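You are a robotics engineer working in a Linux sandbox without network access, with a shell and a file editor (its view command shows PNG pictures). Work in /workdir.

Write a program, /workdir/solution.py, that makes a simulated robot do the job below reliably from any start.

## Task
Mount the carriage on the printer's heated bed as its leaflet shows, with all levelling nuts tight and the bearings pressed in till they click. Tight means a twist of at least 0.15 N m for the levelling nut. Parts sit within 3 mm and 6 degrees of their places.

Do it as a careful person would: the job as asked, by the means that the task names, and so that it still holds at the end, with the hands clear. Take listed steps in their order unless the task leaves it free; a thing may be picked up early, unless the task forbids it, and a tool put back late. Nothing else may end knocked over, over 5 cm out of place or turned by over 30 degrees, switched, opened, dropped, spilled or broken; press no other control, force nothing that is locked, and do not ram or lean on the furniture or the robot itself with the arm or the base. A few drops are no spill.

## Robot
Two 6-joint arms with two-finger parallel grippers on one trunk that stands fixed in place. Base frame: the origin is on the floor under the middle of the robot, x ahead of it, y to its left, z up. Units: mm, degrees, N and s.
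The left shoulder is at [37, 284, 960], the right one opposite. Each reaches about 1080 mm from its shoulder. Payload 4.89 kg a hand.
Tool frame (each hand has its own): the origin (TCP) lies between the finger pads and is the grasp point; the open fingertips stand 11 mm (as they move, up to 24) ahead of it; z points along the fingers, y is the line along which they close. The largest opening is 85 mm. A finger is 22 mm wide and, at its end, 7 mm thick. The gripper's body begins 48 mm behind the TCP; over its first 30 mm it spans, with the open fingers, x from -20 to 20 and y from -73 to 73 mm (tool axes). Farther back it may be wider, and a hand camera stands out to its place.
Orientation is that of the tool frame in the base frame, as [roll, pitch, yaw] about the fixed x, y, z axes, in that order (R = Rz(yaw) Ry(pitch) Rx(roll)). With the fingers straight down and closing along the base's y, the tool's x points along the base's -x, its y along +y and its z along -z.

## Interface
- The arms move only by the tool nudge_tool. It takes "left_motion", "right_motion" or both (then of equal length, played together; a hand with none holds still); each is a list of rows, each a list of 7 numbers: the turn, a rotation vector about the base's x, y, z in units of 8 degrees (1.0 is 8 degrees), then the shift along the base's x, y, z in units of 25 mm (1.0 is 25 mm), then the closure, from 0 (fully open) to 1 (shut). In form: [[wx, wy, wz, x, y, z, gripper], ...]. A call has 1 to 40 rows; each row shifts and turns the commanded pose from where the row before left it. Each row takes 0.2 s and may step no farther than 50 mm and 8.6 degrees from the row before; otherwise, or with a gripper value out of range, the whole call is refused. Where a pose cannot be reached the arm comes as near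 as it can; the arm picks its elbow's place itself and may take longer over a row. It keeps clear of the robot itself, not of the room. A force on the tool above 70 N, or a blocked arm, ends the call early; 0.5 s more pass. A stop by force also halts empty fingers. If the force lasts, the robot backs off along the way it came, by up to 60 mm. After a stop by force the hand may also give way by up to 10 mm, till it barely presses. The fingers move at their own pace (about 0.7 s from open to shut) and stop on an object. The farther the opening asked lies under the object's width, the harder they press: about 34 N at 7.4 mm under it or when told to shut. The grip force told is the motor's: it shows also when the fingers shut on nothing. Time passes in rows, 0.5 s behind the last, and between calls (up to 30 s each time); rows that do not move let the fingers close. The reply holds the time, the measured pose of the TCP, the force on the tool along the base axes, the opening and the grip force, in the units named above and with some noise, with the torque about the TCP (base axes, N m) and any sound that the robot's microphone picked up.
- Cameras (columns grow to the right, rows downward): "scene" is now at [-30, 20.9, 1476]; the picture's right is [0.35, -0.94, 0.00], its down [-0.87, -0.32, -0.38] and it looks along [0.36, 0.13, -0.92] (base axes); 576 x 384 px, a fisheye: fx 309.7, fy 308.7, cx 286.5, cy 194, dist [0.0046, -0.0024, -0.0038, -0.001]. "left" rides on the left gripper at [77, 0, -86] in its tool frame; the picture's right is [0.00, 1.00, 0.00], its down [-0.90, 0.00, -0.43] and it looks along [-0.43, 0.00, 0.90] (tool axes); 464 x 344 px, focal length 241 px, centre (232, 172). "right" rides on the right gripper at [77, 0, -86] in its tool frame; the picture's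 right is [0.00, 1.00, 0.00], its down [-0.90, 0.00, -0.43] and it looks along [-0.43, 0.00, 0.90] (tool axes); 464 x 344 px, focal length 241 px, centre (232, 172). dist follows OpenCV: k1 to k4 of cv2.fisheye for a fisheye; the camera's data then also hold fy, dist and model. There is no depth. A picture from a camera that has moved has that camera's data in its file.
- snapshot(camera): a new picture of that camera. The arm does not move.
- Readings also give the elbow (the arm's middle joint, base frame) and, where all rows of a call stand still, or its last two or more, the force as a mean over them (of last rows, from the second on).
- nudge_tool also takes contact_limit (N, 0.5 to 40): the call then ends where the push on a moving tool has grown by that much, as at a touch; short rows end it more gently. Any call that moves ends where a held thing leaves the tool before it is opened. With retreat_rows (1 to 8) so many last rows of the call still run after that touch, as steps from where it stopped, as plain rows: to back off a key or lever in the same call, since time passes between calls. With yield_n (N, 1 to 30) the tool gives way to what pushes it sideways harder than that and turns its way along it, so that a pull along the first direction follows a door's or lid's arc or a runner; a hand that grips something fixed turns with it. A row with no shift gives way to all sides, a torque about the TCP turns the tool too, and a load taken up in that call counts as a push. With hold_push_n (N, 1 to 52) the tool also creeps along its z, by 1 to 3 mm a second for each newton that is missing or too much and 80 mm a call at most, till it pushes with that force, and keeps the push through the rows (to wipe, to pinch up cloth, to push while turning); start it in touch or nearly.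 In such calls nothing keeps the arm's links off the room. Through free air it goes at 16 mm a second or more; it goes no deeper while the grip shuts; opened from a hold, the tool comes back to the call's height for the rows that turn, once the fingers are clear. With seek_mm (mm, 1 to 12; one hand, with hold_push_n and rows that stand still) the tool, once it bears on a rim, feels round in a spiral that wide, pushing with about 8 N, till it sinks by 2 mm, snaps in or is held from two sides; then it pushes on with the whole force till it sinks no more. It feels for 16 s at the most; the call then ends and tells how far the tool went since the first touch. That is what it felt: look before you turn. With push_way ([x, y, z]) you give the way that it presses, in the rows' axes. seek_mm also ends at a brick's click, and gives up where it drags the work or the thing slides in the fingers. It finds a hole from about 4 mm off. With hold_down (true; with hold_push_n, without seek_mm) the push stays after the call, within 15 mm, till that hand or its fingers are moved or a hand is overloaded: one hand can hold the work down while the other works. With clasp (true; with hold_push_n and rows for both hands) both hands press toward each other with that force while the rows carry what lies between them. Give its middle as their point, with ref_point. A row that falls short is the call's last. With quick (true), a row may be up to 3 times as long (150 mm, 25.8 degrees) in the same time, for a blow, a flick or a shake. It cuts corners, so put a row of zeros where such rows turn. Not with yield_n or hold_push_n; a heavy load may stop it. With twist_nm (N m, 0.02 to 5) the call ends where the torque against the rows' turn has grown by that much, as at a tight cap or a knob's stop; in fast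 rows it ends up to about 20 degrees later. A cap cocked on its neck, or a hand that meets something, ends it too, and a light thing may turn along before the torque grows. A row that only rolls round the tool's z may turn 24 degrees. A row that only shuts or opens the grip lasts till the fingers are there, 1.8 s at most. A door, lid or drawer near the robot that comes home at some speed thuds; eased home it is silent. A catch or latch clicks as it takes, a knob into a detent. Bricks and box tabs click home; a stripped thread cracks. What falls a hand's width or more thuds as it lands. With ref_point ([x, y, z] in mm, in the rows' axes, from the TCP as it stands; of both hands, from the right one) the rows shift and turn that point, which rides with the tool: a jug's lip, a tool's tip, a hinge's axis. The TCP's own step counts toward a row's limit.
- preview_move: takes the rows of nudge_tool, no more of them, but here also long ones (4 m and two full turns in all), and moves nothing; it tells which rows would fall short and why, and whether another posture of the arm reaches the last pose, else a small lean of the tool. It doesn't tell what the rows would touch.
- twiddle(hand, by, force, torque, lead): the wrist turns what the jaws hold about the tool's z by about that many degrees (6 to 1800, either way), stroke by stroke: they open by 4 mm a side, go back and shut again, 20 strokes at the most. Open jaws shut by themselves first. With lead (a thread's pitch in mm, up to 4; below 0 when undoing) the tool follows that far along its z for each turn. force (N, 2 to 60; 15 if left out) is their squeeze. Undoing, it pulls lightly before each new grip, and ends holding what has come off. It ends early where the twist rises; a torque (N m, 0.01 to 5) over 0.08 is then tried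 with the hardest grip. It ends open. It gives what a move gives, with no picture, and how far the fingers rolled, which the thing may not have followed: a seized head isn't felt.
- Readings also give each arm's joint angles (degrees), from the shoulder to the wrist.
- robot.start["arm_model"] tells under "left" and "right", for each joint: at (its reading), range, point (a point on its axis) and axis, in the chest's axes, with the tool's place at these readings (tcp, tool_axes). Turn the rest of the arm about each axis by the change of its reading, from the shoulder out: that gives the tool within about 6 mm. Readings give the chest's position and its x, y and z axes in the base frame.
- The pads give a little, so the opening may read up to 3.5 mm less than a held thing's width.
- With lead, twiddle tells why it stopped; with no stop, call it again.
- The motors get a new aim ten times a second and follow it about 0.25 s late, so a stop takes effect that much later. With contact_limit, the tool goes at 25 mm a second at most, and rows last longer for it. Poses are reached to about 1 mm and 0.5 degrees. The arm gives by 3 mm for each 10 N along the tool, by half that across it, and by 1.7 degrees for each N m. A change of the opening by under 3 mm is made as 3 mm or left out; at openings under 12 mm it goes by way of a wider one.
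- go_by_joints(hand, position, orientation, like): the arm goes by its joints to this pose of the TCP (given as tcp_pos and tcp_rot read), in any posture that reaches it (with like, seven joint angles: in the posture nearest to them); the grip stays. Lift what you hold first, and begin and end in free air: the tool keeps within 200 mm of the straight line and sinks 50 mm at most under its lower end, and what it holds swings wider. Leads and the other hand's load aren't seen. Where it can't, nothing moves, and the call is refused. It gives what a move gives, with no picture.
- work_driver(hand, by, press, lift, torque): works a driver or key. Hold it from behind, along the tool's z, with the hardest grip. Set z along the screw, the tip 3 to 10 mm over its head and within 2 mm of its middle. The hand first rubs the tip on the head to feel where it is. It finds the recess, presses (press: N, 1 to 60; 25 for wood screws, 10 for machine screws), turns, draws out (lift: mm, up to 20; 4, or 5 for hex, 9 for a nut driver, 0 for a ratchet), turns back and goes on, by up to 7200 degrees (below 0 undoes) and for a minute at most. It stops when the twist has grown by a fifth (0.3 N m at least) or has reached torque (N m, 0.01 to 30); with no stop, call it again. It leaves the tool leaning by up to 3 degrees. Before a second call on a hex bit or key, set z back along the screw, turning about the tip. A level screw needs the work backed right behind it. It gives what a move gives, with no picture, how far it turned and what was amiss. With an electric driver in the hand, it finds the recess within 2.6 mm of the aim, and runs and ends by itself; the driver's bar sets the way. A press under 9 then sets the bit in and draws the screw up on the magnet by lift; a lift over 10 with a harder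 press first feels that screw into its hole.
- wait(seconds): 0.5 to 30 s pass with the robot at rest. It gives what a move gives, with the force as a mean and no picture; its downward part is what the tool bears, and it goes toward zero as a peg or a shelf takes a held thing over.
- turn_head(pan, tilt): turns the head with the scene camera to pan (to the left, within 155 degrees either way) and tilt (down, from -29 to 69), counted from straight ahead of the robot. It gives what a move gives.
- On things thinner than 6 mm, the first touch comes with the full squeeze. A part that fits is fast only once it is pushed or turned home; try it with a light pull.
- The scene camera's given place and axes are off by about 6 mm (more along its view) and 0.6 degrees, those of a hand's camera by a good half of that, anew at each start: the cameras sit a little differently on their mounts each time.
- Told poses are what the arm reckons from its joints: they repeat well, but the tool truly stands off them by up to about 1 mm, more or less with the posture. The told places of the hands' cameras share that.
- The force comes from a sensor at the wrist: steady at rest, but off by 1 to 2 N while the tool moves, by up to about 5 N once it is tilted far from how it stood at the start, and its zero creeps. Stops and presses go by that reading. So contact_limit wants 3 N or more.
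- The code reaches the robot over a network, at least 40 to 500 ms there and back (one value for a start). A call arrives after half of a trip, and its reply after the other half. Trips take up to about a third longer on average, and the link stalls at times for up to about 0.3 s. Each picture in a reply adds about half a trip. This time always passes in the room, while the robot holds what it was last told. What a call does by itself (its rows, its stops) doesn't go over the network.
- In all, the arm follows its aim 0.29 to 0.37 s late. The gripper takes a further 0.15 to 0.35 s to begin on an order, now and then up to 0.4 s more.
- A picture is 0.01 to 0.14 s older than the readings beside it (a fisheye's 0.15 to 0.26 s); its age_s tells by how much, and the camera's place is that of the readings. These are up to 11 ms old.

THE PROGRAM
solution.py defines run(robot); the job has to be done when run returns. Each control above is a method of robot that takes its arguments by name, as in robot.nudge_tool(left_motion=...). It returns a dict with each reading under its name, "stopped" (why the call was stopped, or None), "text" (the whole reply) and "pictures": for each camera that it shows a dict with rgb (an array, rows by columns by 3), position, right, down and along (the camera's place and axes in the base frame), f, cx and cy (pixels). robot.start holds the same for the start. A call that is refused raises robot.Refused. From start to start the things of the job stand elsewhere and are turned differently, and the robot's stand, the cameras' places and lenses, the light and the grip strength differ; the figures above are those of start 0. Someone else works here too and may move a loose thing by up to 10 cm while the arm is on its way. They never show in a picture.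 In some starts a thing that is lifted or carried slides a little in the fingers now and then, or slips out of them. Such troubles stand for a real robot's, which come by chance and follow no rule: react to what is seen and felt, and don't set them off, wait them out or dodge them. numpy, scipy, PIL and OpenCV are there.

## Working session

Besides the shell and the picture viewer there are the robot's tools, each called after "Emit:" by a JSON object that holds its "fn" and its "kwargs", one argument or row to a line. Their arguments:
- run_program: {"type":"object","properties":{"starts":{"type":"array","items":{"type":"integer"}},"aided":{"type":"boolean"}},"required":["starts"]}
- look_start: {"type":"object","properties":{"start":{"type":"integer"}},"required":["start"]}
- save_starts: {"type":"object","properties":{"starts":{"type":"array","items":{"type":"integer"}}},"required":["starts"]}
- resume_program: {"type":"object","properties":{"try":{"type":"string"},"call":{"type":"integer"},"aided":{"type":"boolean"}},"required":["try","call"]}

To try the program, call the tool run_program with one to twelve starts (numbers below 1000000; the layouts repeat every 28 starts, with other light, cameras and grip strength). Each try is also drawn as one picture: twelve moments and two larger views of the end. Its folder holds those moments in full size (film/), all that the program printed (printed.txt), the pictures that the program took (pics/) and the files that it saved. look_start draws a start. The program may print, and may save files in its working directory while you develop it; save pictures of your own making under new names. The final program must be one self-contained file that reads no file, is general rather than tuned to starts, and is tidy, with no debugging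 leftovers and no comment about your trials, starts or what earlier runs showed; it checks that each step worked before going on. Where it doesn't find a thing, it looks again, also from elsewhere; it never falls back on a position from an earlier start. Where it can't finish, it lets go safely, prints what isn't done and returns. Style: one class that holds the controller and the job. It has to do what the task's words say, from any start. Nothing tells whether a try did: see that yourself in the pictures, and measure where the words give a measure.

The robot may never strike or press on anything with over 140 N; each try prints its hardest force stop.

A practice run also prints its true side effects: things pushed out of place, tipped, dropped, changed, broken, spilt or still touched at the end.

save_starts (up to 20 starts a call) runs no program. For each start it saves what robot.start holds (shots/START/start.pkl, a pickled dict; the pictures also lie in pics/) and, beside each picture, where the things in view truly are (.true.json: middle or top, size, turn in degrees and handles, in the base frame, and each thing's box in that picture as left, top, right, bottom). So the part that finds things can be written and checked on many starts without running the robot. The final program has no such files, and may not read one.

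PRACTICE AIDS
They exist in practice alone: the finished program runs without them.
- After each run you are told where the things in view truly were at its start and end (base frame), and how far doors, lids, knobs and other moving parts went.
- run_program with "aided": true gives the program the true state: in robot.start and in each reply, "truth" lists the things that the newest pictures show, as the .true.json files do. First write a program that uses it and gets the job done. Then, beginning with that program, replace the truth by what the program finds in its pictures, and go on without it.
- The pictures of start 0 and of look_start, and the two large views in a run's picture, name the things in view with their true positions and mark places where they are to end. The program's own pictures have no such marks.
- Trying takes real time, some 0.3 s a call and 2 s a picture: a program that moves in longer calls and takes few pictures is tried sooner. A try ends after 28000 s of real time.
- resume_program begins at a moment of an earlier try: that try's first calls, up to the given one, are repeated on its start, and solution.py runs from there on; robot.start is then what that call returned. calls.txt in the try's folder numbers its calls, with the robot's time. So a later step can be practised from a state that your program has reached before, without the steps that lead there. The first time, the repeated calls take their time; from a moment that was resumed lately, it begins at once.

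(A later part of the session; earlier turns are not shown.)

Emit:
{"fn": "run_program", "kwargs": {
  "starts": [157,173,174,175,176,177,178,179,180,181,182,183]
}}

```text
start 157: the program ran to its end; ended at 1272 s after 588 calls; force stops 0; side effects: none; picture: runs/033_start157/film.png
truly, at the start (base frame, mm): heated bed middle [805.0, 50.0, 759.0], turned -90.0 degrees; bed carriage middle [863.0, 323.0, 763.0], turned -79.0 degrees; silicone spacer middle [669.0, 178.0, 749.0], turned 51.0 degrees; silicone spacer middle [682.0, 108.0, 749.0], turned -74.0 degrees; silicone spacer middle [649.0, 360.0, 749.0], turned -59.0 degrees; silicone spacer middle [651.0, 277.0, 749.0], turned 145.0 degrees; levelling nut middle [671.0, -20.0, 747.0], turned -167.0 degrees; linear bearing middle [962.0, -23.0, 747.0], turned 62.0 degrees; levelling nut middle [648.0, -87.0, 747.0], turned -146.0 degrees; linear bearing middle [792.0, -93.0, 747.0], turned 29.0 degrees; levelling nut middle [762.0, -225.0, 747.0], turned -153.0 degrees; linear bearing middle [980.0, -174.0, 747.0], turned 51.0 degrees; levelling nut middle [725.0, -140.0, 747.0], turned 48.0 degrees; linear bearing middle [676.0, -237.0, 747.0], turned -49.0 degrees; red lead middle [680.0, -367.0, 742.0]; carriage rest middle [810.0, 279.0, 746.0], turned 9.0 degrees
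truly, at the end (base frame, mm): heated bed middle [808.0, 50.0, 759.0], turned -90.0 degrees; bed carriage middle [809.0, 51.0, 774.0], turned -90.0 degrees; silicone spacer middle [874.0, 130.0, 754.0], turned -9.0 degrees; silicone spacer middle [742.0, -30.0, 754.0], turned -110.0 degrees; silicone spacer middle [742.0, 129.0, 754.0], turned 163.0 degrees; levelling nut middle [874.0, 131.0, 774.0], turned 28.0 degrees; linear bearing middle [841.0, 24.0, 775.0], turned 90.0 degrees; levelling nut middle [742.0, 130.0, 774.0], turned 91.0 degrees; linear bearing middle [777.0, 78.0, 775.0], turned 90.0 degrees; levelling nut middle [875.0, -29.0, 774.0], turned -62.0 degrees; linear bearing middle [777.0, 24.0, 775.0], turned 89.0 degrees; levelling nut middle [743.0, -30.0, 774.0], turned 129.0 degrees; linear bearing middle [841.0, 78.0, 775.0], turned -90.0 degrees; red plug middle [657.0, -482.0, 746.0], turned -180.0 degrees; red lead middle [680.0, -367.0, 742.0]; yellow plug middle [657.0, -577.0, 746.0], turned 0.0 degrees
The carriage is mounted.

start 173: the program ran to its end; ended at 1718 s after 892 calls; force stops 0; side effects: none; picture: runs/033_start173/film.png
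truly, at the start (base frame, mm): heated bed middle [711.0, 16.0, 759.0], turned -54.0 degrees; bed carriage middle [521.0, 183.0, 763.0], turned 47.0 degrees; silicone spacer middle [660.0, -153.0, 749.0], turned -172.0 degrees; silicone spacer middle [557.0, -33.0, 749.0], turned 152.0 degrees; silicone spacer middle [459.0, 45.0, 749.0], turned 47.0 degrees; silicone spacer middle [500.0, -12.0, 749.0], turned -30.0 degrees; levelling nut middle [747.0, -192.0, 747.0], turned -128.0 degrees; linear bearing middle [811.0, -168.0, 747.0], turned -171.0 degrees; levelling nut middle [823.0, -289.0, 747.0], turned 165.0 degrees; linear bearing middle [919.0, -4.0, 747.0], turned 16.0 degrees; levelling nut middle [708.0, -247.0, 747.0], turned 131.0 degrees; levelling nut middle [594.0, -119.0, 747.0], turned -110.0 degrees; linear bearing middle [1023.0, -118.0, 747.0], turned -41.0 degrees; printer bed leaflet middle [882.0, 246.0, 873.0], turned -51.0 degrees; red lead middle [917.0, -380.0, 742.0]; bearing rack middle [894.0, -103.0, 743.0], turned -45.0 degrees
truly, at the end (base frame, mm): heated bed middle [709.0, 17.0, 759.0], turned -54.0 degrees; bed carriage middle [709.0, 17.0, 774.0], turned -54.0 degrees; silicone spacer middle [609.0, 43.0, 754.0], turned 97.0 degrees; silicone spacer middle [810.0, -9.0, 754.0], turned -108.0 degrees; silicone spacer middle [702.0, -86.0, 754.0], turned 36.0 degrees; levelling nut middle [716.0, 121.0, 774.0], turned 95.0 degrees; linear bearing middle [667.0, 21.0, 775.0], turned -54.0 degrees; levelling nut middle [609.0, 44.0, 774.0], turned 121.0 degrees; linear bearing middle [751.0, 14.0, 775.0], turned -54.0 degrees; levelling nut middle [809.0, -9.0, 774.0], turned -90.0 degrees; linear bearing middle [699.0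, -23.0, 775.0], turned 126.0 degrees; levelling nut middle [702.0, -86.0, 774.0], turned -80.0 degrees; linear bearing middle [719.0, 58.0, 775.0], turned -54.0 degrees; carriage rest middle [521.0, 183.0, 746.0], turned 47.0 degrees
Looking again: the fingers did not close on the nut
Looking again: there is no bearing where one was seen
Looking again: there is no bearing where one was seen
Looking again: there is no bearing where one was seen
Looking again: there is no bearing where one was seen
Looking again: there is no bearing where one was seen
The carriage is mounted.

start 174: the program ran to its end; ended at 1319 s after 593 calls; force stops 0; side effects: none; picture: runs/033_start174/film.png
truly, at the start (base frame, mm): heated bed middle [805.0, -44.0, 759.0], turned -89.0 degrees; bed carriage middle [926.0, 169.0, 763.0], turned -12.0 degrees; silicone spacer middle [682.0, 71.0, 749.0], turned 103.0 degrees; silicone spacer middle [759.0, 144.0, 749.0], turned 142.0 degrees; silicone spacer middle [762.0, 88.0, 749.0], turned 107.0 degrees; silicone spacer middle [638.0, -29.0, 749.0], turned 171.0 degrees; levelling nut middle [934.0, -182.0, 747.0], turned -20.0 degrees; linear bearing middle [959.0, 37.0, 747.0], turned -166.0 degrees; levelling nut middle [964.0, -354.0, 747.0], turned 28.0 degrees; linear bearing middle [694.0, -222.0, 747.0], turned 136.0 degrees; levelling nut middle [728.0, -309.0, 747.0], turned 112.0 degrees; linear bearing middle [940.0, -284.0, 747.0], turned -127.0 degrees; levelling nut middle [623.0, -116.0, 747.0], turned 157.0 degrees; linear bearing middle [638.0, -347.0, 747.0], turned -93.0 degrees; red lead middle [680.0, -467.0, 742.0]; carriage rest middle [926.0, 169.0, 746.0], turned -12.0 degrees
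truly, at the end (base frame, mm): heated bed middle [807.0, -44.0, 759.0], turned -90.0 degrees; bed carriage middle [808.0, -44.0, 774.0], turned -90.0 degrees; silicone spacer middle [873.0, 36.0, 754.0], turned 26.0 degrees; silicone spacer middle [741.0, 35.0, 754.0], turned 17.0 degrees; silicone spacer middle [873.0, -124.0, 754.0], turned 148.0 degrees; levelling nut middle [741.0, 36.0, 774.0], turned -86.0 degrees; linear bearing middle [839.0, -16.0, 775.0], turned 90.0 degrees; levelling nut middle [741.0, -124.0, 774.0], turned 56.0 degrees; linear bearing middle [840.0, -70.0, 775.0], turned 90.0 degrees; levelling nut middle [873.0, 36.0, 774.0], turned -6.0 degrees; linear bearing middle [776.0, -71.0, 775.0], turned -90.0 degrees; levelling nut middle [873.0, -124.0, 774.0], turned -128.0 degrees; linear bearing middle [775.0, -17.0, 775.0], turned -89.0 degrees; red lead middle [680.0, -467.0, 742.0]
The carriage is mounted.

start 175: the program ran to its end; ended at 1107 s after 569 calls; force stops 0; side effects: none; picture: runs/033_start175/film.png
truly, at the start (base frame, mm): heated bed middle [796.0, -1.0, 759.0], turned -91.0 degrees; bed carriage middle [865.0, 259.0, 763.0], turned 16.0 degrees; silicone spacer middle [656.0, 71.0, 749.0], turned -57.0 degrees; silicone spacer middle [945.0, 122.0, 749.0], turned 173.0 degrees; silicone spacer middle [670.0, -77.0, 749.0], turned 15.0 degrees; silicone spacer middle [638.0, -175.0, 749.0], turned 78.0 degrees; levelling nut middle [778.0, -203.0, 747.0], turned 94.0 degrees; linear bearing middle [930.0, -202.0, 747.0], turned -159.0 degrees; levelling nut middle [708.0, -162.0, 747.0], turned -122.0 degrees; linear bearing middle [785.0, -150.0, 747.0], turned -148.0 degrees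; levelling nut middle [762.0, -272.0, 747.0], turned 148.0 degrees; linear bearing middle [640.0, -16.0, 747.0], turned 158.0 degrees; levelling nut middle [660.0, -267.0, 747.0], turned 68.0 degrees; linear bearing middle [955.0, 18.0, 747.0], turned -27.0 degrees; red lead middle [680.0, -417.0, 742.0]; blue lead middle [770.0, -417.0, 742.0]
truly, at the end (base frame, mm): heated bed middle [797.0, 1.0, 759.0], turned -91.0 degrees; bed carriage middle [798.0, 2.0, 774.0], turned -91.0 degrees; silicone spacer middle [862.0, -79.0, 754.0], turned 43.0 degrees; silicone spacer middle [732.0, 83.0, 754.0], turned -43.0 degrees; levelling nut middle [730.0, -78.0, 774.0], turned 168.0 degrees; levelling nut middle [864.0, 81.0, 774.0], turned 164.0 degrees; levelling nut middle [732.0, 82.0, 774.0], turned 50.0 degrees; linear bearing middle [766.0, 29.0, 775.0], turned 90.0 degrees; levelling nut middle [862.0, -79.0, 774.0], turned 167.0 degrees; red lead middle [680.0, -417.0, 742.0]; red plug middle [657.0, -532.0, 746.0], turned -180.0 degrees
The carriage is mounted.

start 176: the program ran to its end; ended at 1166 s after 561 calls; force stops 0; side effects: none; picture: runs/033_start176/film.png
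truly, at the start (base frame, mm): heated bed middle [640.0, -67.0, 759.0], turned -45.0 degrees; bed carriage middle [493.0, 83.0, 763.0], turned 40.0 degrees; levelling nut middle [550.0, -194.0, 747.0], turned 61.0 degrees; levelling nut middle [712.0, -271.0, 747.0], turned 164.0 degrees; linear bearing middle [623.0, -235.0, 747.0], turned -125.0 degrees; levelling nut middle [727.0, -352.0, 747.0], turned 73.0 degrees; linear bearing middle [649.0, -290.0, 747.0], turned -72.0 degrees; levelling nut middle [940.0, -129.0, 747.0], turned 116.0 degrees; linear bearing middle [494.0, -116.0, 747.0], turned -27.0 degrees; printer bed leaflet middle [793.0, 183.0, 873.0], turned -52.0 degrees; red lead middle [846.0, -450.0, 742.0]; blue lead middle [910.0, -387.0, 742.0]; red plug middle [912.0, -548.0, 746.0], turned -135.0 degrees; bearing rack middle [824.0, -173.0, 743.0], turned -45.0 degrees; red plug middle [944.0, -516.0, 746.0], turned -135.0 degrees; blue plug middle [975.0, -485.0, 746.0], turned -135.0 degrees
truly, at the end (base frame, mm): heated bed middle [641.0, -67.0, 759.0], turned -45.0 degrees; bed carriage middle [641.0, -66.0, 774.0], turned -45.0 degrees; silicone spacer middle [744.0, -76.0, 754.0], turned -145.0 degrees; silicone spacer middle [538.0, -57.0, 754.0], turned -117.0 degrees; levelling nut middle [538.0, -57.0, 774.0], turned 81.0 degrees; linear bearing middle [644.0, -24.0, 775.0], turned 136.0 degrees; levelling nut middle [744.0, -77.0, 774.0], turned -41.0 degrees; linear bearing middle [599.0, -70.0, 775.0], turned -45.0 degrees; levelling nut middle [651.0, -170.0, 774.0], turned 84.0 degrees; linear bearing middle [682.0, -62.0, 775.0], turned 135.0 degrees; levelling nut middle [631.0, 37.0, 774.0], turned -15.0 degrees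; linear bearing middle [637.0, -108.0, 775.0], turned -45.0 degrees; carriage rest middle [493.0, 83.0, 746.0], turned 41.0 degrees
The carriage is mounted.

start 177: the program ran to its end; ended at 1514 s after 721 calls; force stops 0; side effects: none; picture: runs/033_start177/film.png
truly, at the start (base frame, mm): heated bed middle [812.0, -46.0, 759.0], turned -90.0 degrees; bed carriage middle [786.0, 166.0, 763.0], turned -90.0 degrees; silicone spacer middle [665.0, 80.0, 749.0], turned -74.0 degrees; silicone spacer middle [941.0, -23.0, 749.0], turned -122.0 degrees; silicone spacer middle [642.0, -194.0, 749.0], turned -166.0 degrees; silicone spacer middle [676.0, 186.0, 749.0], turned -7.0 degrees; levelling nut middle [649.0, -92.0, 747.0], turned -50.0 degrees; linear bearing middle [931.0, -344.0, 747.0], turned 55.0 degrees; levelling nut middle [758.0, -271.0, 747.0], turned -104.0 degrees; linear bearing middle [736.0, -186.0, 747.0], turned -160.0 degrees; levelling nut middle [665.0, -268.0, 747.0], turned -165.0 degrees; linear bearing middle [953.0, -94.0, 747.0], turned 110.0 degrees; levelling nut middle [969.0, -249.0, 747.0], turned -30.0 degrees; linear bearing middle [735.0, -333.0, 747.0], turned 30.0 degrees; red lead middle [680.0, -467.0, 742.0]; carriage rest middle [815.0, 170.0, 746.0], turned -2.0 degrees
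truly, at the end (base frame, mm): heated bed middle [815.0, -45.0, 759.0], turned -90.0 degrees; bed carriage middle [815.0, -45.0, 774.0], turned -90.0 degrees; silicone spacer middle [749.0, -125.0, 754.0], turned -81.0 degrees; levelling nut middle [881.0, -125.0, 774.0], turned 26.0 degrees; levelling nut middle [880.0, 35.0, 774.0], turned 141.0 degrees; linear bearing middle [783.0, -19.0, 775.0], turned -90.0 degrees; levelling nut middle [748.0, 35.0, 774.0], turned 142.0 degrees; levelling nut middle [749.0, -125.0, 774.0], turned -14.0 degrees; linear bearing middle [783.0, -73.0, 775.0], turned 90.0 degrees; red lead middle [680.0, -467.0, 742.0]; red plug middle [657.0, -582.0, 746.0], turned -180.0 degrees
Looking again: the bearing does not go onto its place
The carriage is mounted.

start 178: the program ran to its end; ended at 1329 s after 706 calls; force stops 0; side effects: none; picture: runs/033_start178/film.png
truly, at the start (base frame, mm): heated bed middle [804.0, 45.0, 759.0], turned -93.0 degrees; bed carriage middle [801.0, 282.0, 763.0], turned -9.0 degrees; silicone spacer middle [628.0, 268.0, 749.0], turned -92.0 degrees; silicone spacer middle [644.0, 25.0, 749.0], turned -54.0 degrees; silicone spacer middle [670.0, 194.0, 749.0], turned -70.0 degrees; silicone spacer middle [932.0, 38.0, 749.0], turned -13.0 degrees; levelling nut middle [719.0, -222.0, 747.0], turned 48.0 degrees; linear bearing middle [943.0, 147.0, 747.0], turned -144.0 degrees; levelling nut middle [656.0, -90.0, 747.0], turned -170.0 degrees; linear bearing middle [770.0, -168.0, 747.0], turned -53.0 degrees; linear bearing middle [958.0, -48.0, 747.0], turned 82.0 degrees; levelling nut middle [943.0, -266.0, 747.0], turned -123.0 degrees; linear bearing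 middle [764.0, -119.0, 747.0], turned 50.0 degrees; red lead middle [680.0, -367.0, 742.0]; red plug middle [657.0, -482.0, 746.0], turned -180.0 degrees; red plug middle [703.0, -482.0, 746.0], turned 180.0 degrees
truly, at the end (base frame, mm): heated bed middle [806.0, 46.0, 759.0], turned -93.0 degrees; bed carriage middle [806.0, 46.0, 774.0], turned -93.0 degrees; silicone spacer middle [876.0, 122.0, 754.0], turned 165.0 degrees; silicone spacer middle [867.0, -37.0, 754.0], turned 44.0 degrees; silicone spacer middle [744.0, 129.0, 754.0], turned -74.0 degrees; silicone spacer middle [735.0, -30.0, 754.0], turned 4.0 degrees; levelling nut middle [867.0, -38.0, 774.0], turned 111.0 degrees; linear bearing middle [773.0, 21.0, 775.0], turned -94.0 degrees; levelling nut middle [876.0, 122.0, 774.0], turned 130.0 degrees; linear bearing middle [776.0, 75.0, 775.0], turned -94.0 degrees; levelling nut middle [735.0, -30.0, 774.0], turned -36.0 degrees; linear bearing middle [837.0, 17.0, 775.0], turned 86.0 degrees; levelling nut middle [744.0, 130.0, 774.0], turned -110.0 degrees; linear bearing middle [840.0, 71.0, 775.0], turned 87.0 degrees; red plug middle [657.0, -482.0, 746.0], turned -180.0 degrees; red lead middle [680.0, -367.0, 742.0]
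Looking again: the bearing does not go onto its place
The carriage is mounted.

start 179: the program ran to its end; ended at 1259 s after 650 calls; force stops 0; side effects: none; picture: runs/033_start179/film.png
truly, at the start (base frame, mm): heated bed middle [804.0, 99.0, 759.0], turned -88.0 degrees; bed carriage middle [875.0, 323.0, 763.0], turned -23.0 degrees; silicone spacer middle [627.0, 253.0, 749.0], turned 115.0 degrees; silicone spacer middle [684.0, 285.0, 749.0], turned -31.0 degrees; silicone spacer middle [667.0, 140.0, 749.0], turned -132.0 degrees; silicone spacer middle [631.0, 92.0, 749.0], turned 135.0 degrees; levelling nut middle [953.0, 50.0, 747.0], turned -132.0 degrees; linear bearing middle [656.0, -65.0, 747.0], turned -44.0 degrees; levelling nut middle [968.0, -106.0, 747.0], turned -41.0 degrees; linear bearing middle [713.0, -111.0, 747.0], turned 163.0 degrees; levelling nut middle [656.0, 38.0, 747.0], turned 13.0 degrees; linear bearing middle [801.0, -220.0, 747.0], turned -27.0 degrees; levelling nut middle [714.0, -174.0, 747.0], turned 27.0 degrees; linear bearing middle [861.0, -192.0, 747.0], turned -3.0 degrees; carriage rest middle [875.0, 323.0, 746.0], turned -23.0 degrees; red lead middle [680.0, -317.0, 742.0]
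truly, at the end (base frame, mm): heated bed middle [800.0, 105.0, 759.0], turned -89.0 degrees; bed carriage middle [801.0, 104.0, 774.0], turned -89.0 degrees; silicone spacer middle [735.0, 24.0, 754.0], turned 82.0 degrees; levelling nut middle [733.0, 184.0, 774.0], turned 161.0 degrees; levelling nut middle [735.0, 24.0, 774.0], turned -26.0 degrees; levelling nut middle [867.0, 25.0, 774.0], turned 120.0 degrees; linear bearing middle [769.0, 77.0, 775.0], turned -88.0 degrees; levelling nut middle [865.0, 185.0, 774.0], turned -116.0 degrees; red plug middle [657.0, -432.0, 746.0], turned -180.0 degrees; yellow plug middle [657.0, -527.0, 746.0], turned 0.0 degrees; red lead middle [680.0, -317.0, 742.0]; red plug middle [703.0, -432.0, 746.0], turned 180.0 degrees
Looking again: the fingers did not close on the bearing
The carriage is mounted.

start 180: the program ran to its end; ended at 1410 s after 688 calls; force stops 0; side effects: none; picture: runs/033_start180/film.png
truly, at the start (base frame, mm): heated bed middle [798.0, 15.0, 759.0], turned -83.0 degrees; bed carriage middle [873.0, 236.0, 763.0], turned -4.0 degrees; silicone spacer middle [731.0, 220.0, 749.0], turned 52.0 degrees; silicone spacer middle [686.0, 299.0, 749.0], turned -77.0 degrees; silicone spacer middle [659.0, 190.0, 749.0], turned 115.0 degrees; silicone spacer middle [652.0, 43.0, 749.0], turned -111.0 degrees; levelling nut middle [958.0, 46.0, 747.0], turned -125.0 degrees; linear bearing middle [709.0, 176.0, 747.0], turned -70.0 degrees; levelling nut middle [645.0, -80.0, 747.0], turned 148.0 degrees; linear bearing middle [917.0, -122.0, 747.0], turned -17.0 degrees; levelling nut middle [763.0, -240.0, 747.0], turned -120.0 degrees; linear bearing middle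 [693.0, -177.0, 747.0], turned -56.0 degrees; levelling nut middle [701.0, -236.0, 747.0], turned 1.0 degrees; linear bearing middle [934.0, -65.0, 747.0], turned 38.0 degrees; red lead middle [680.0, -417.0, 742.0]; blue lead middle [770.0, -417.0, 742.0]
truly, at the end (base frame, mm): heated bed middle [799.0, 15.0, 759.0], turned -83.0 degrees; bed carriage middle [799.0, 15.0, 774.0], turned -83.0 degrees; silicone spacer middle [724.0, 87.0, 754.0], turned 130.0 degrees; silicone spacer middle [874.0, -57.0, 754.0], turned 57.0 degrees; levelling nut middle [743.0, -72.0, 774.0], turned -153.0 degrees; linear bearing middle [771.0, -16.0, 775.0], turned -84.0 degrees; levelling nut middle [874.0, -57.0, 774.0], turned -83.0 degrees; linear bearing middle [834.0, -9.0, 775.0], turned -84.0 degrees; levelling nut middle [724.0, 86.0, 774.0], turned -149.0 degrees; linear bearing middle [764.0, 38.0, 775.0], turned -84.0 degrees; levelling nut middle [855.0, 102.0, 774.0], turned -127.0 degrees; linear bearing middle [828.0, 45.0, 775.0], turned -84.0 degrees; red lead middle [680.0, -417.0, 742.0]; red plug middle [657.0, -532.0, 746.0], turned -180.0 degrees
Looking again: stopped in row 4 (left hand): the held thing left the tool; the commanded pose is now the measured one
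Looking again: stopped in row 4 (right hand): the held thing left the tool; the commanded pose is now the measured one
The carriage is mounted.

start 181: the program ran to its end; ended at 1239 s after 597 calls; force stops 0; side effects: none; picture: runs/033_start181/film.png
truly, at the start (base frame, mm): heated bed middle [812.0, 23.0, 759.0], turned 92.0 degrees; bed carriage middle [785.0, 275.0, 763.0], turned -176.0 degrees; silicone spacer middle [741.0, 163.0, 749.0], turned 86.0 degrees; silicone spacer middle [629.0, 236.0, 749.0], turned 85.0 degrees; silicone spacer middle [642.0, 20.0, 749.0], turned 61.0 degrees; silicone spacer middle [682.0, -198.0, 749.0], turned -9.0 degrees; levelling nut middle [674.0, -38.0, 747.0], turned 78.0 degrees; linear bearing middle [777.0, -157.0, 747.0], turned -54.0 degrees; levelling nut middle [764.0, -229.0, 747.0], turned 25.0 degrees; linear bearing middle [700.0, -268.0, 747.0], turned -168.0 degrees; levelling nut middle [637.0, 177.0, 747.0], turned -159.0 degrees; linear bearing middle [695.0, -158.0, 747.0], turned -173.0 degrees; levelling nut middle [666.0, -100.0, 747.0], turned -175.0 degrees; linear bearing middle [897.0, -290.0, 747.0], turned 96.0 degrees; red lead middle [680.0, -417.0, 742.0]; blue lead middle [770.0, -417.0, 742.0]
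truly, at the end (base frame, mm): heated bed middle [813.0, 24.0, 759.0], turned 93.0 degrees; bed carriage middle [813.0, 23.0, 774.0], turned 93.0 degrees; silicone spacer middle [744.0, 101.0, 754.0], turned 128.0 degrees; levelling nut middle [883.0, -53.0, 774.0], turned 130.0 degrees; linear bearing middle [780.0, 48.0, 775.0], turned -87.0 degrees; levelling nut middle [751.0, -59.0, 774.0], turned 88.0 degrees; levelling nut middle [875.0, 107.0, 774.0], turned 56.0 degrees; linear bearing middle [843.0, 52.0, 775.0], turned -87.0 degrees; levelling nut middle [743.0, 101.0, 774.0], turned 74.0 degrees; red lead middle [680.0, -417.0, 742.0]; red plug middle [657.0, -532.0, 746.0], turned -180.0 degrees
Looking again: the hand met something beside the part
The carriage is mounted.

start 182: the program ran to its end; ended at 1535 s after 681 calls; force stops 0; side effects: none; picture: runs/033_start182/film.png
truly, at the start (base frame, mm): heated bed middle [711.0, 3.0, 759.0], turned -45.0 degrees; bed carriage middle [583.0, 236.0, 763.0], turned 45.0 degrees; silicone spacer middle [607.0, -71.0, 749.0], turned 105.0 degrees; silicone spacer middle [460.0, 101.0, 749.0], turned -92.0 degrees; silicone spacer middle [699.0, 186.0, 749.0], turned -77.0 degrees; silicone spacer middle [430.0, 80.0, 749.0], turned 119.0 degrees; levelling nut middle [803.0, -180.0, 747.0], turned -106.0 degrees; linear bearing middle [757.0, -221.0, 747.0], turned -99.0 degrees; levelling nut middle [1037.0, -40.0, 747.0], turned -105.0 degrees; linear bearing middle [795.0, 115.0, 747.0], turned 20.0 degrees; levelling nut middle [644.0, -123.0, 747.0], turned 9.0 degrees; linear bearing middle [952.0, -56.0, 747.0], turned 9.0 degrees; levelling nut middle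 [871.0, -259.0, 747.0], turned -110.0 degrees; linear bearing middle [756.0, -155.0, 747.0], turned 15.0 degrees; printer bed leaflet middle [872.0, 239.0, 873.0], turned -45.0 degrees
truly, at the end (base frame, mm): heated bed middle [712.0, 4.0, 759.0], turned -46.0 degrees; bed carriage middle [712.0, 4.0, 774.0], turned -46.0 degrees; silicone spacer middle [610.0, 15.0, 754.0], turned 129.0 degrees; silicone spacer middle [704.0, 106.0, 754.0], turned 66.0 degrees; levelling nut middle [721.0, -100.0, 774.0], turned -50.0 degrees; linear bearing middle [708.0, -38.0, 775.0], turned -47.0 degrees; levelling nut middle [704.0, 107.0, 774.0], turned 122.0 degrees; linear bearing middle [754.0, 7.0, 775.0], turned -46.0 degrees; levelling nut middle [609.0, 15.0, 774.0], turned -61.0 degrees; linear bearing middle [717.0, 45.0, 775.0], turned -46.0 degrees; levelling nut middle [815.0, -8.0, 774.0], turned 34.0 degrees; linear bearing middle [670.0, 1.0, 775.0], turned 134.0 degrees; carriage rest middle [583.0, 236.0, 746.0], turned 45.0 degrees
Looking again: stopped in row 5 (right hand): the held thing left the tool; the commanded pose is now the measured one
Looking again: stopped in row 5 (right hand): the held thing left the tool; the commanded pose is now the measured one
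Looking again: stopped in row 4 (left hand): the held thing left the tool; the commanded pose is now the measured one
The carriage is mounted.

start 183: the program ran to its end; ended at 1366 s after 666 calls; force stops 0; side effects: none; picture: runs/033_start183/film.png
truly, at the start (base frame, mm): heated bed middle [837.0, 61.0, 759.0], turned -91.0 degrees; bed carriage middle [860.0, 277.0, 763.0], turned -3.0 degrees; silicone spacer middle [688.0, 182.0, 749.0], turned -86.0 degrees; silicone spacer middle [707.0, 243.0, 749.0], turned 99.0 degrees; silicone spacer middle [675.0, 145.0, 749.0], turned -24.0 degrees; silicone spacer middle [844.0, -88.0, 749.0], turned 165.0 degrees; levelling nut middle [759.0, -127.0, 747.0], turned -18.0 degrees; linear bearing middle [990.0, -87.0, 747.0], turned -38.0 degrees; levelling nut middle [730.0, -248.0, 747.0], turned 101.0 degrees; linear bearing middle [962.0, 42.0, 747.0], turned 89.0 degrees; levelling nut middle [736.0, -191.0, 747.0], turned 5.0 degrees; linear bearing middle [717.0, -41.0, 747.0], turned -95.0 degrees; levelling nut middle [800.0, -251.0, 747.0], turned -150.0 degrees; linear bearing middle [691.0, 54.0, 747.0], turned 92.0 degrees; red lead middle [730.0, -367.0, 742.0]; carriage rest middle [860.0, 277.0, 746.0], turned -3.0 degrees
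truly, at the end (base frame, mm): heated bed middle [806.0, 47.0, 759.0], turned -91.0 degrees; bed carriage middle [806.0, 47.0, 774.0], turned -91.0 degrees; silicone spacer middle [740.0, -32.0, 754.0], turned -125.0 degrees; silicone spacer middle [741.0, 128.0, 754.0], turned 156.0 degrees; levelling nut middle [873.0, 126.0, 774.0], turned -102.0 degrees; linear bearing middle [838.0, 20.0, 775.0], turned 90.0 degrees; levelling nut middle [741.0, 127.0, 774.0], turned 93.0 degrees; linear bearing middle [774.0, 20.0, 775.0], turned 89.0 degrees; levelling nut middle [739.0, -33.0, 774.0], turned 79.0 degrees; linear bearing middle [774.0, 74.0, 775.0], turned -91.0 degrees; levelling nut middle [871.0, -34.0, 774.0], turned 3.0 degrees; linear bearing middle [838.0, 74.0, 775.0], turned 89.0 degrees; red plug middle [707.0, -482.0, 746.0], turned -180.0 degrees
The carriage is mounted.
```

```bash
cd /workdir && cmp solution.py solution_033.py && echo same && cat lastpics.py && python3 lastpics.py 033 && ls
```

```text
same
import sys,glob,cv2,os,numpy as np
from PIL import Image
ims=[]
for d in sorted(glob.glob(f'runs/{sys.argv[1]}_*')):
    f=max(glob.glob(d+'/pics/*.png'),key=lambda f:int(os.path.basename(f).split('_')[0]))
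    im=np.array(Image.open(f).convert('RGB')); cv2.putText(im,d[-8:],(3,14),0,.5,(255,255,0)); ims.append(im)
cols=4; h,w=ims[0].shape[:2]; out=np.zeros((h*((len(ims)+cols-1)//cols),w*cols,3),np.uint8)
for k,i in enumerate(ims): out[k//cols*h:k//cols*h+h,k%cols*w:k%cols*w+w]=i[:h,:w]
Image.fromarray(out).save('v.png')
att.py
build.py
cal.pkl
cr.py
crop.py
data.py
dev.py
dev2.py
e1.py
e2.py
e3.py
e4.py
ed.py
f_0.pkl
f_1.pkl
f_157.pkl
geo.py
lastpics.py
lg.py
lib.py
m1.txt
m2.txt
m3.txt
mkexp.py
mock.py
pics
prog.py
pv.py
reach.py
res.pkl
runs
rv.py
sh.py
sheet.py
shots
solution.py
solution_031.py
solution_033.py
spoil.py
spoil2.py
src
src_026
src_028
src_029
src_030
src_031
src_033
st.py
start0
summ.py
t1.py
t10.py
t11.py
t12.py
t13.py
t14.py
t15.py
t16.py
t17.py
t18.py
t19.py
t2.py
t20.py
t21.py
t22.py
t23.py
t24.py
t25.py
t26.py
t27.py
t28.py
t29.py
t3.py
t30.py
t31.py
t32.py
t33.py
t34.py
t35.py
t36.py
t37.py
t38.py
t39.py
t4.py
t40.py
t41.py
t42.py
t43.py
t44.py
t45.py
t46.py
t47.py
t48.py
t49.py
t5.py
t50.py
t51.py
t52.py
t53.py
t54.py
t55.py
t56.py
t6.py
t7.py
t8.py
t9.py
tr.py
v.png
v1.png
v2.png
v3.png
vt.py
x1.py
x2.py
x3.py
```

View /workdir/v.png

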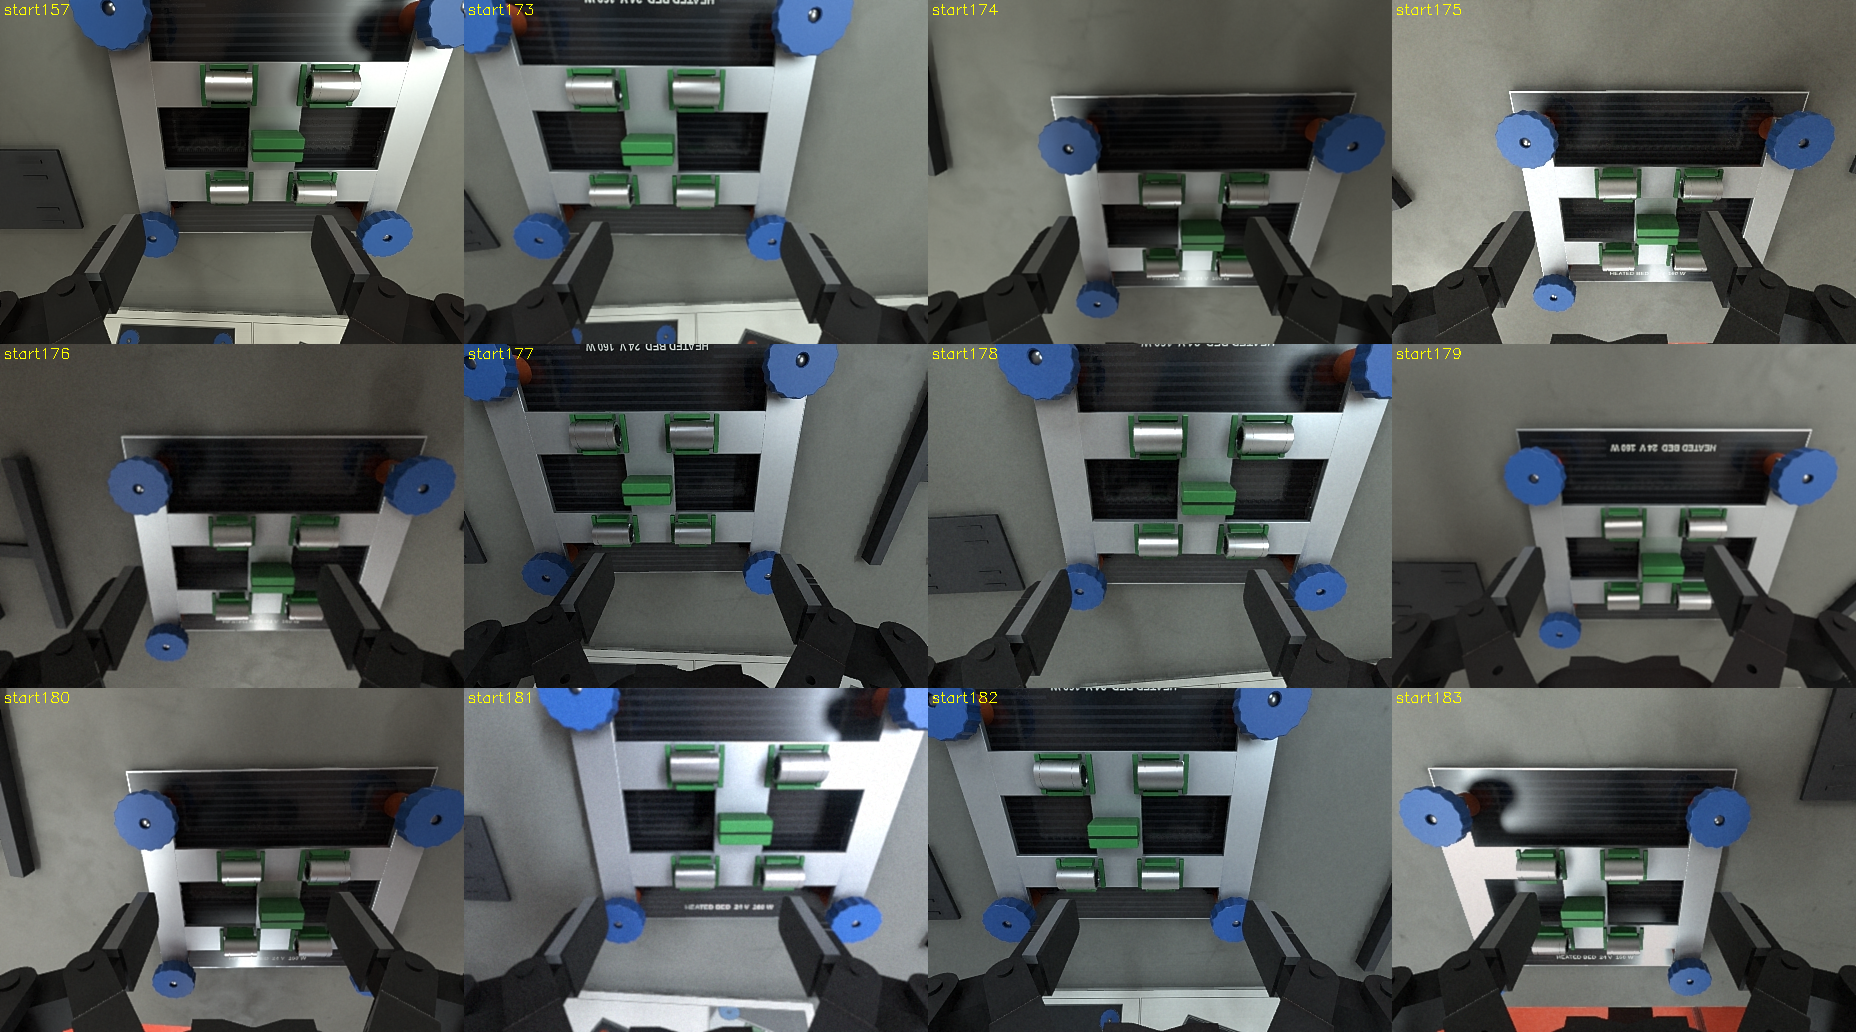

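```bash
cd /workdir; ls runs | tail -15; ls runs/033_start175; tail -25 runs/033_start175/printed.txt
```

```text
032_start170
032_start171
032_start172
033_start157
033_start173
033_start174
033_start175
033_start176
033_start177
033_start178
033_start179
033_start180
033_start181
033_start182
033_start183
calls.txt
film
film.png
pics
printed.txt
solution.py
The carriage is mounted.
```

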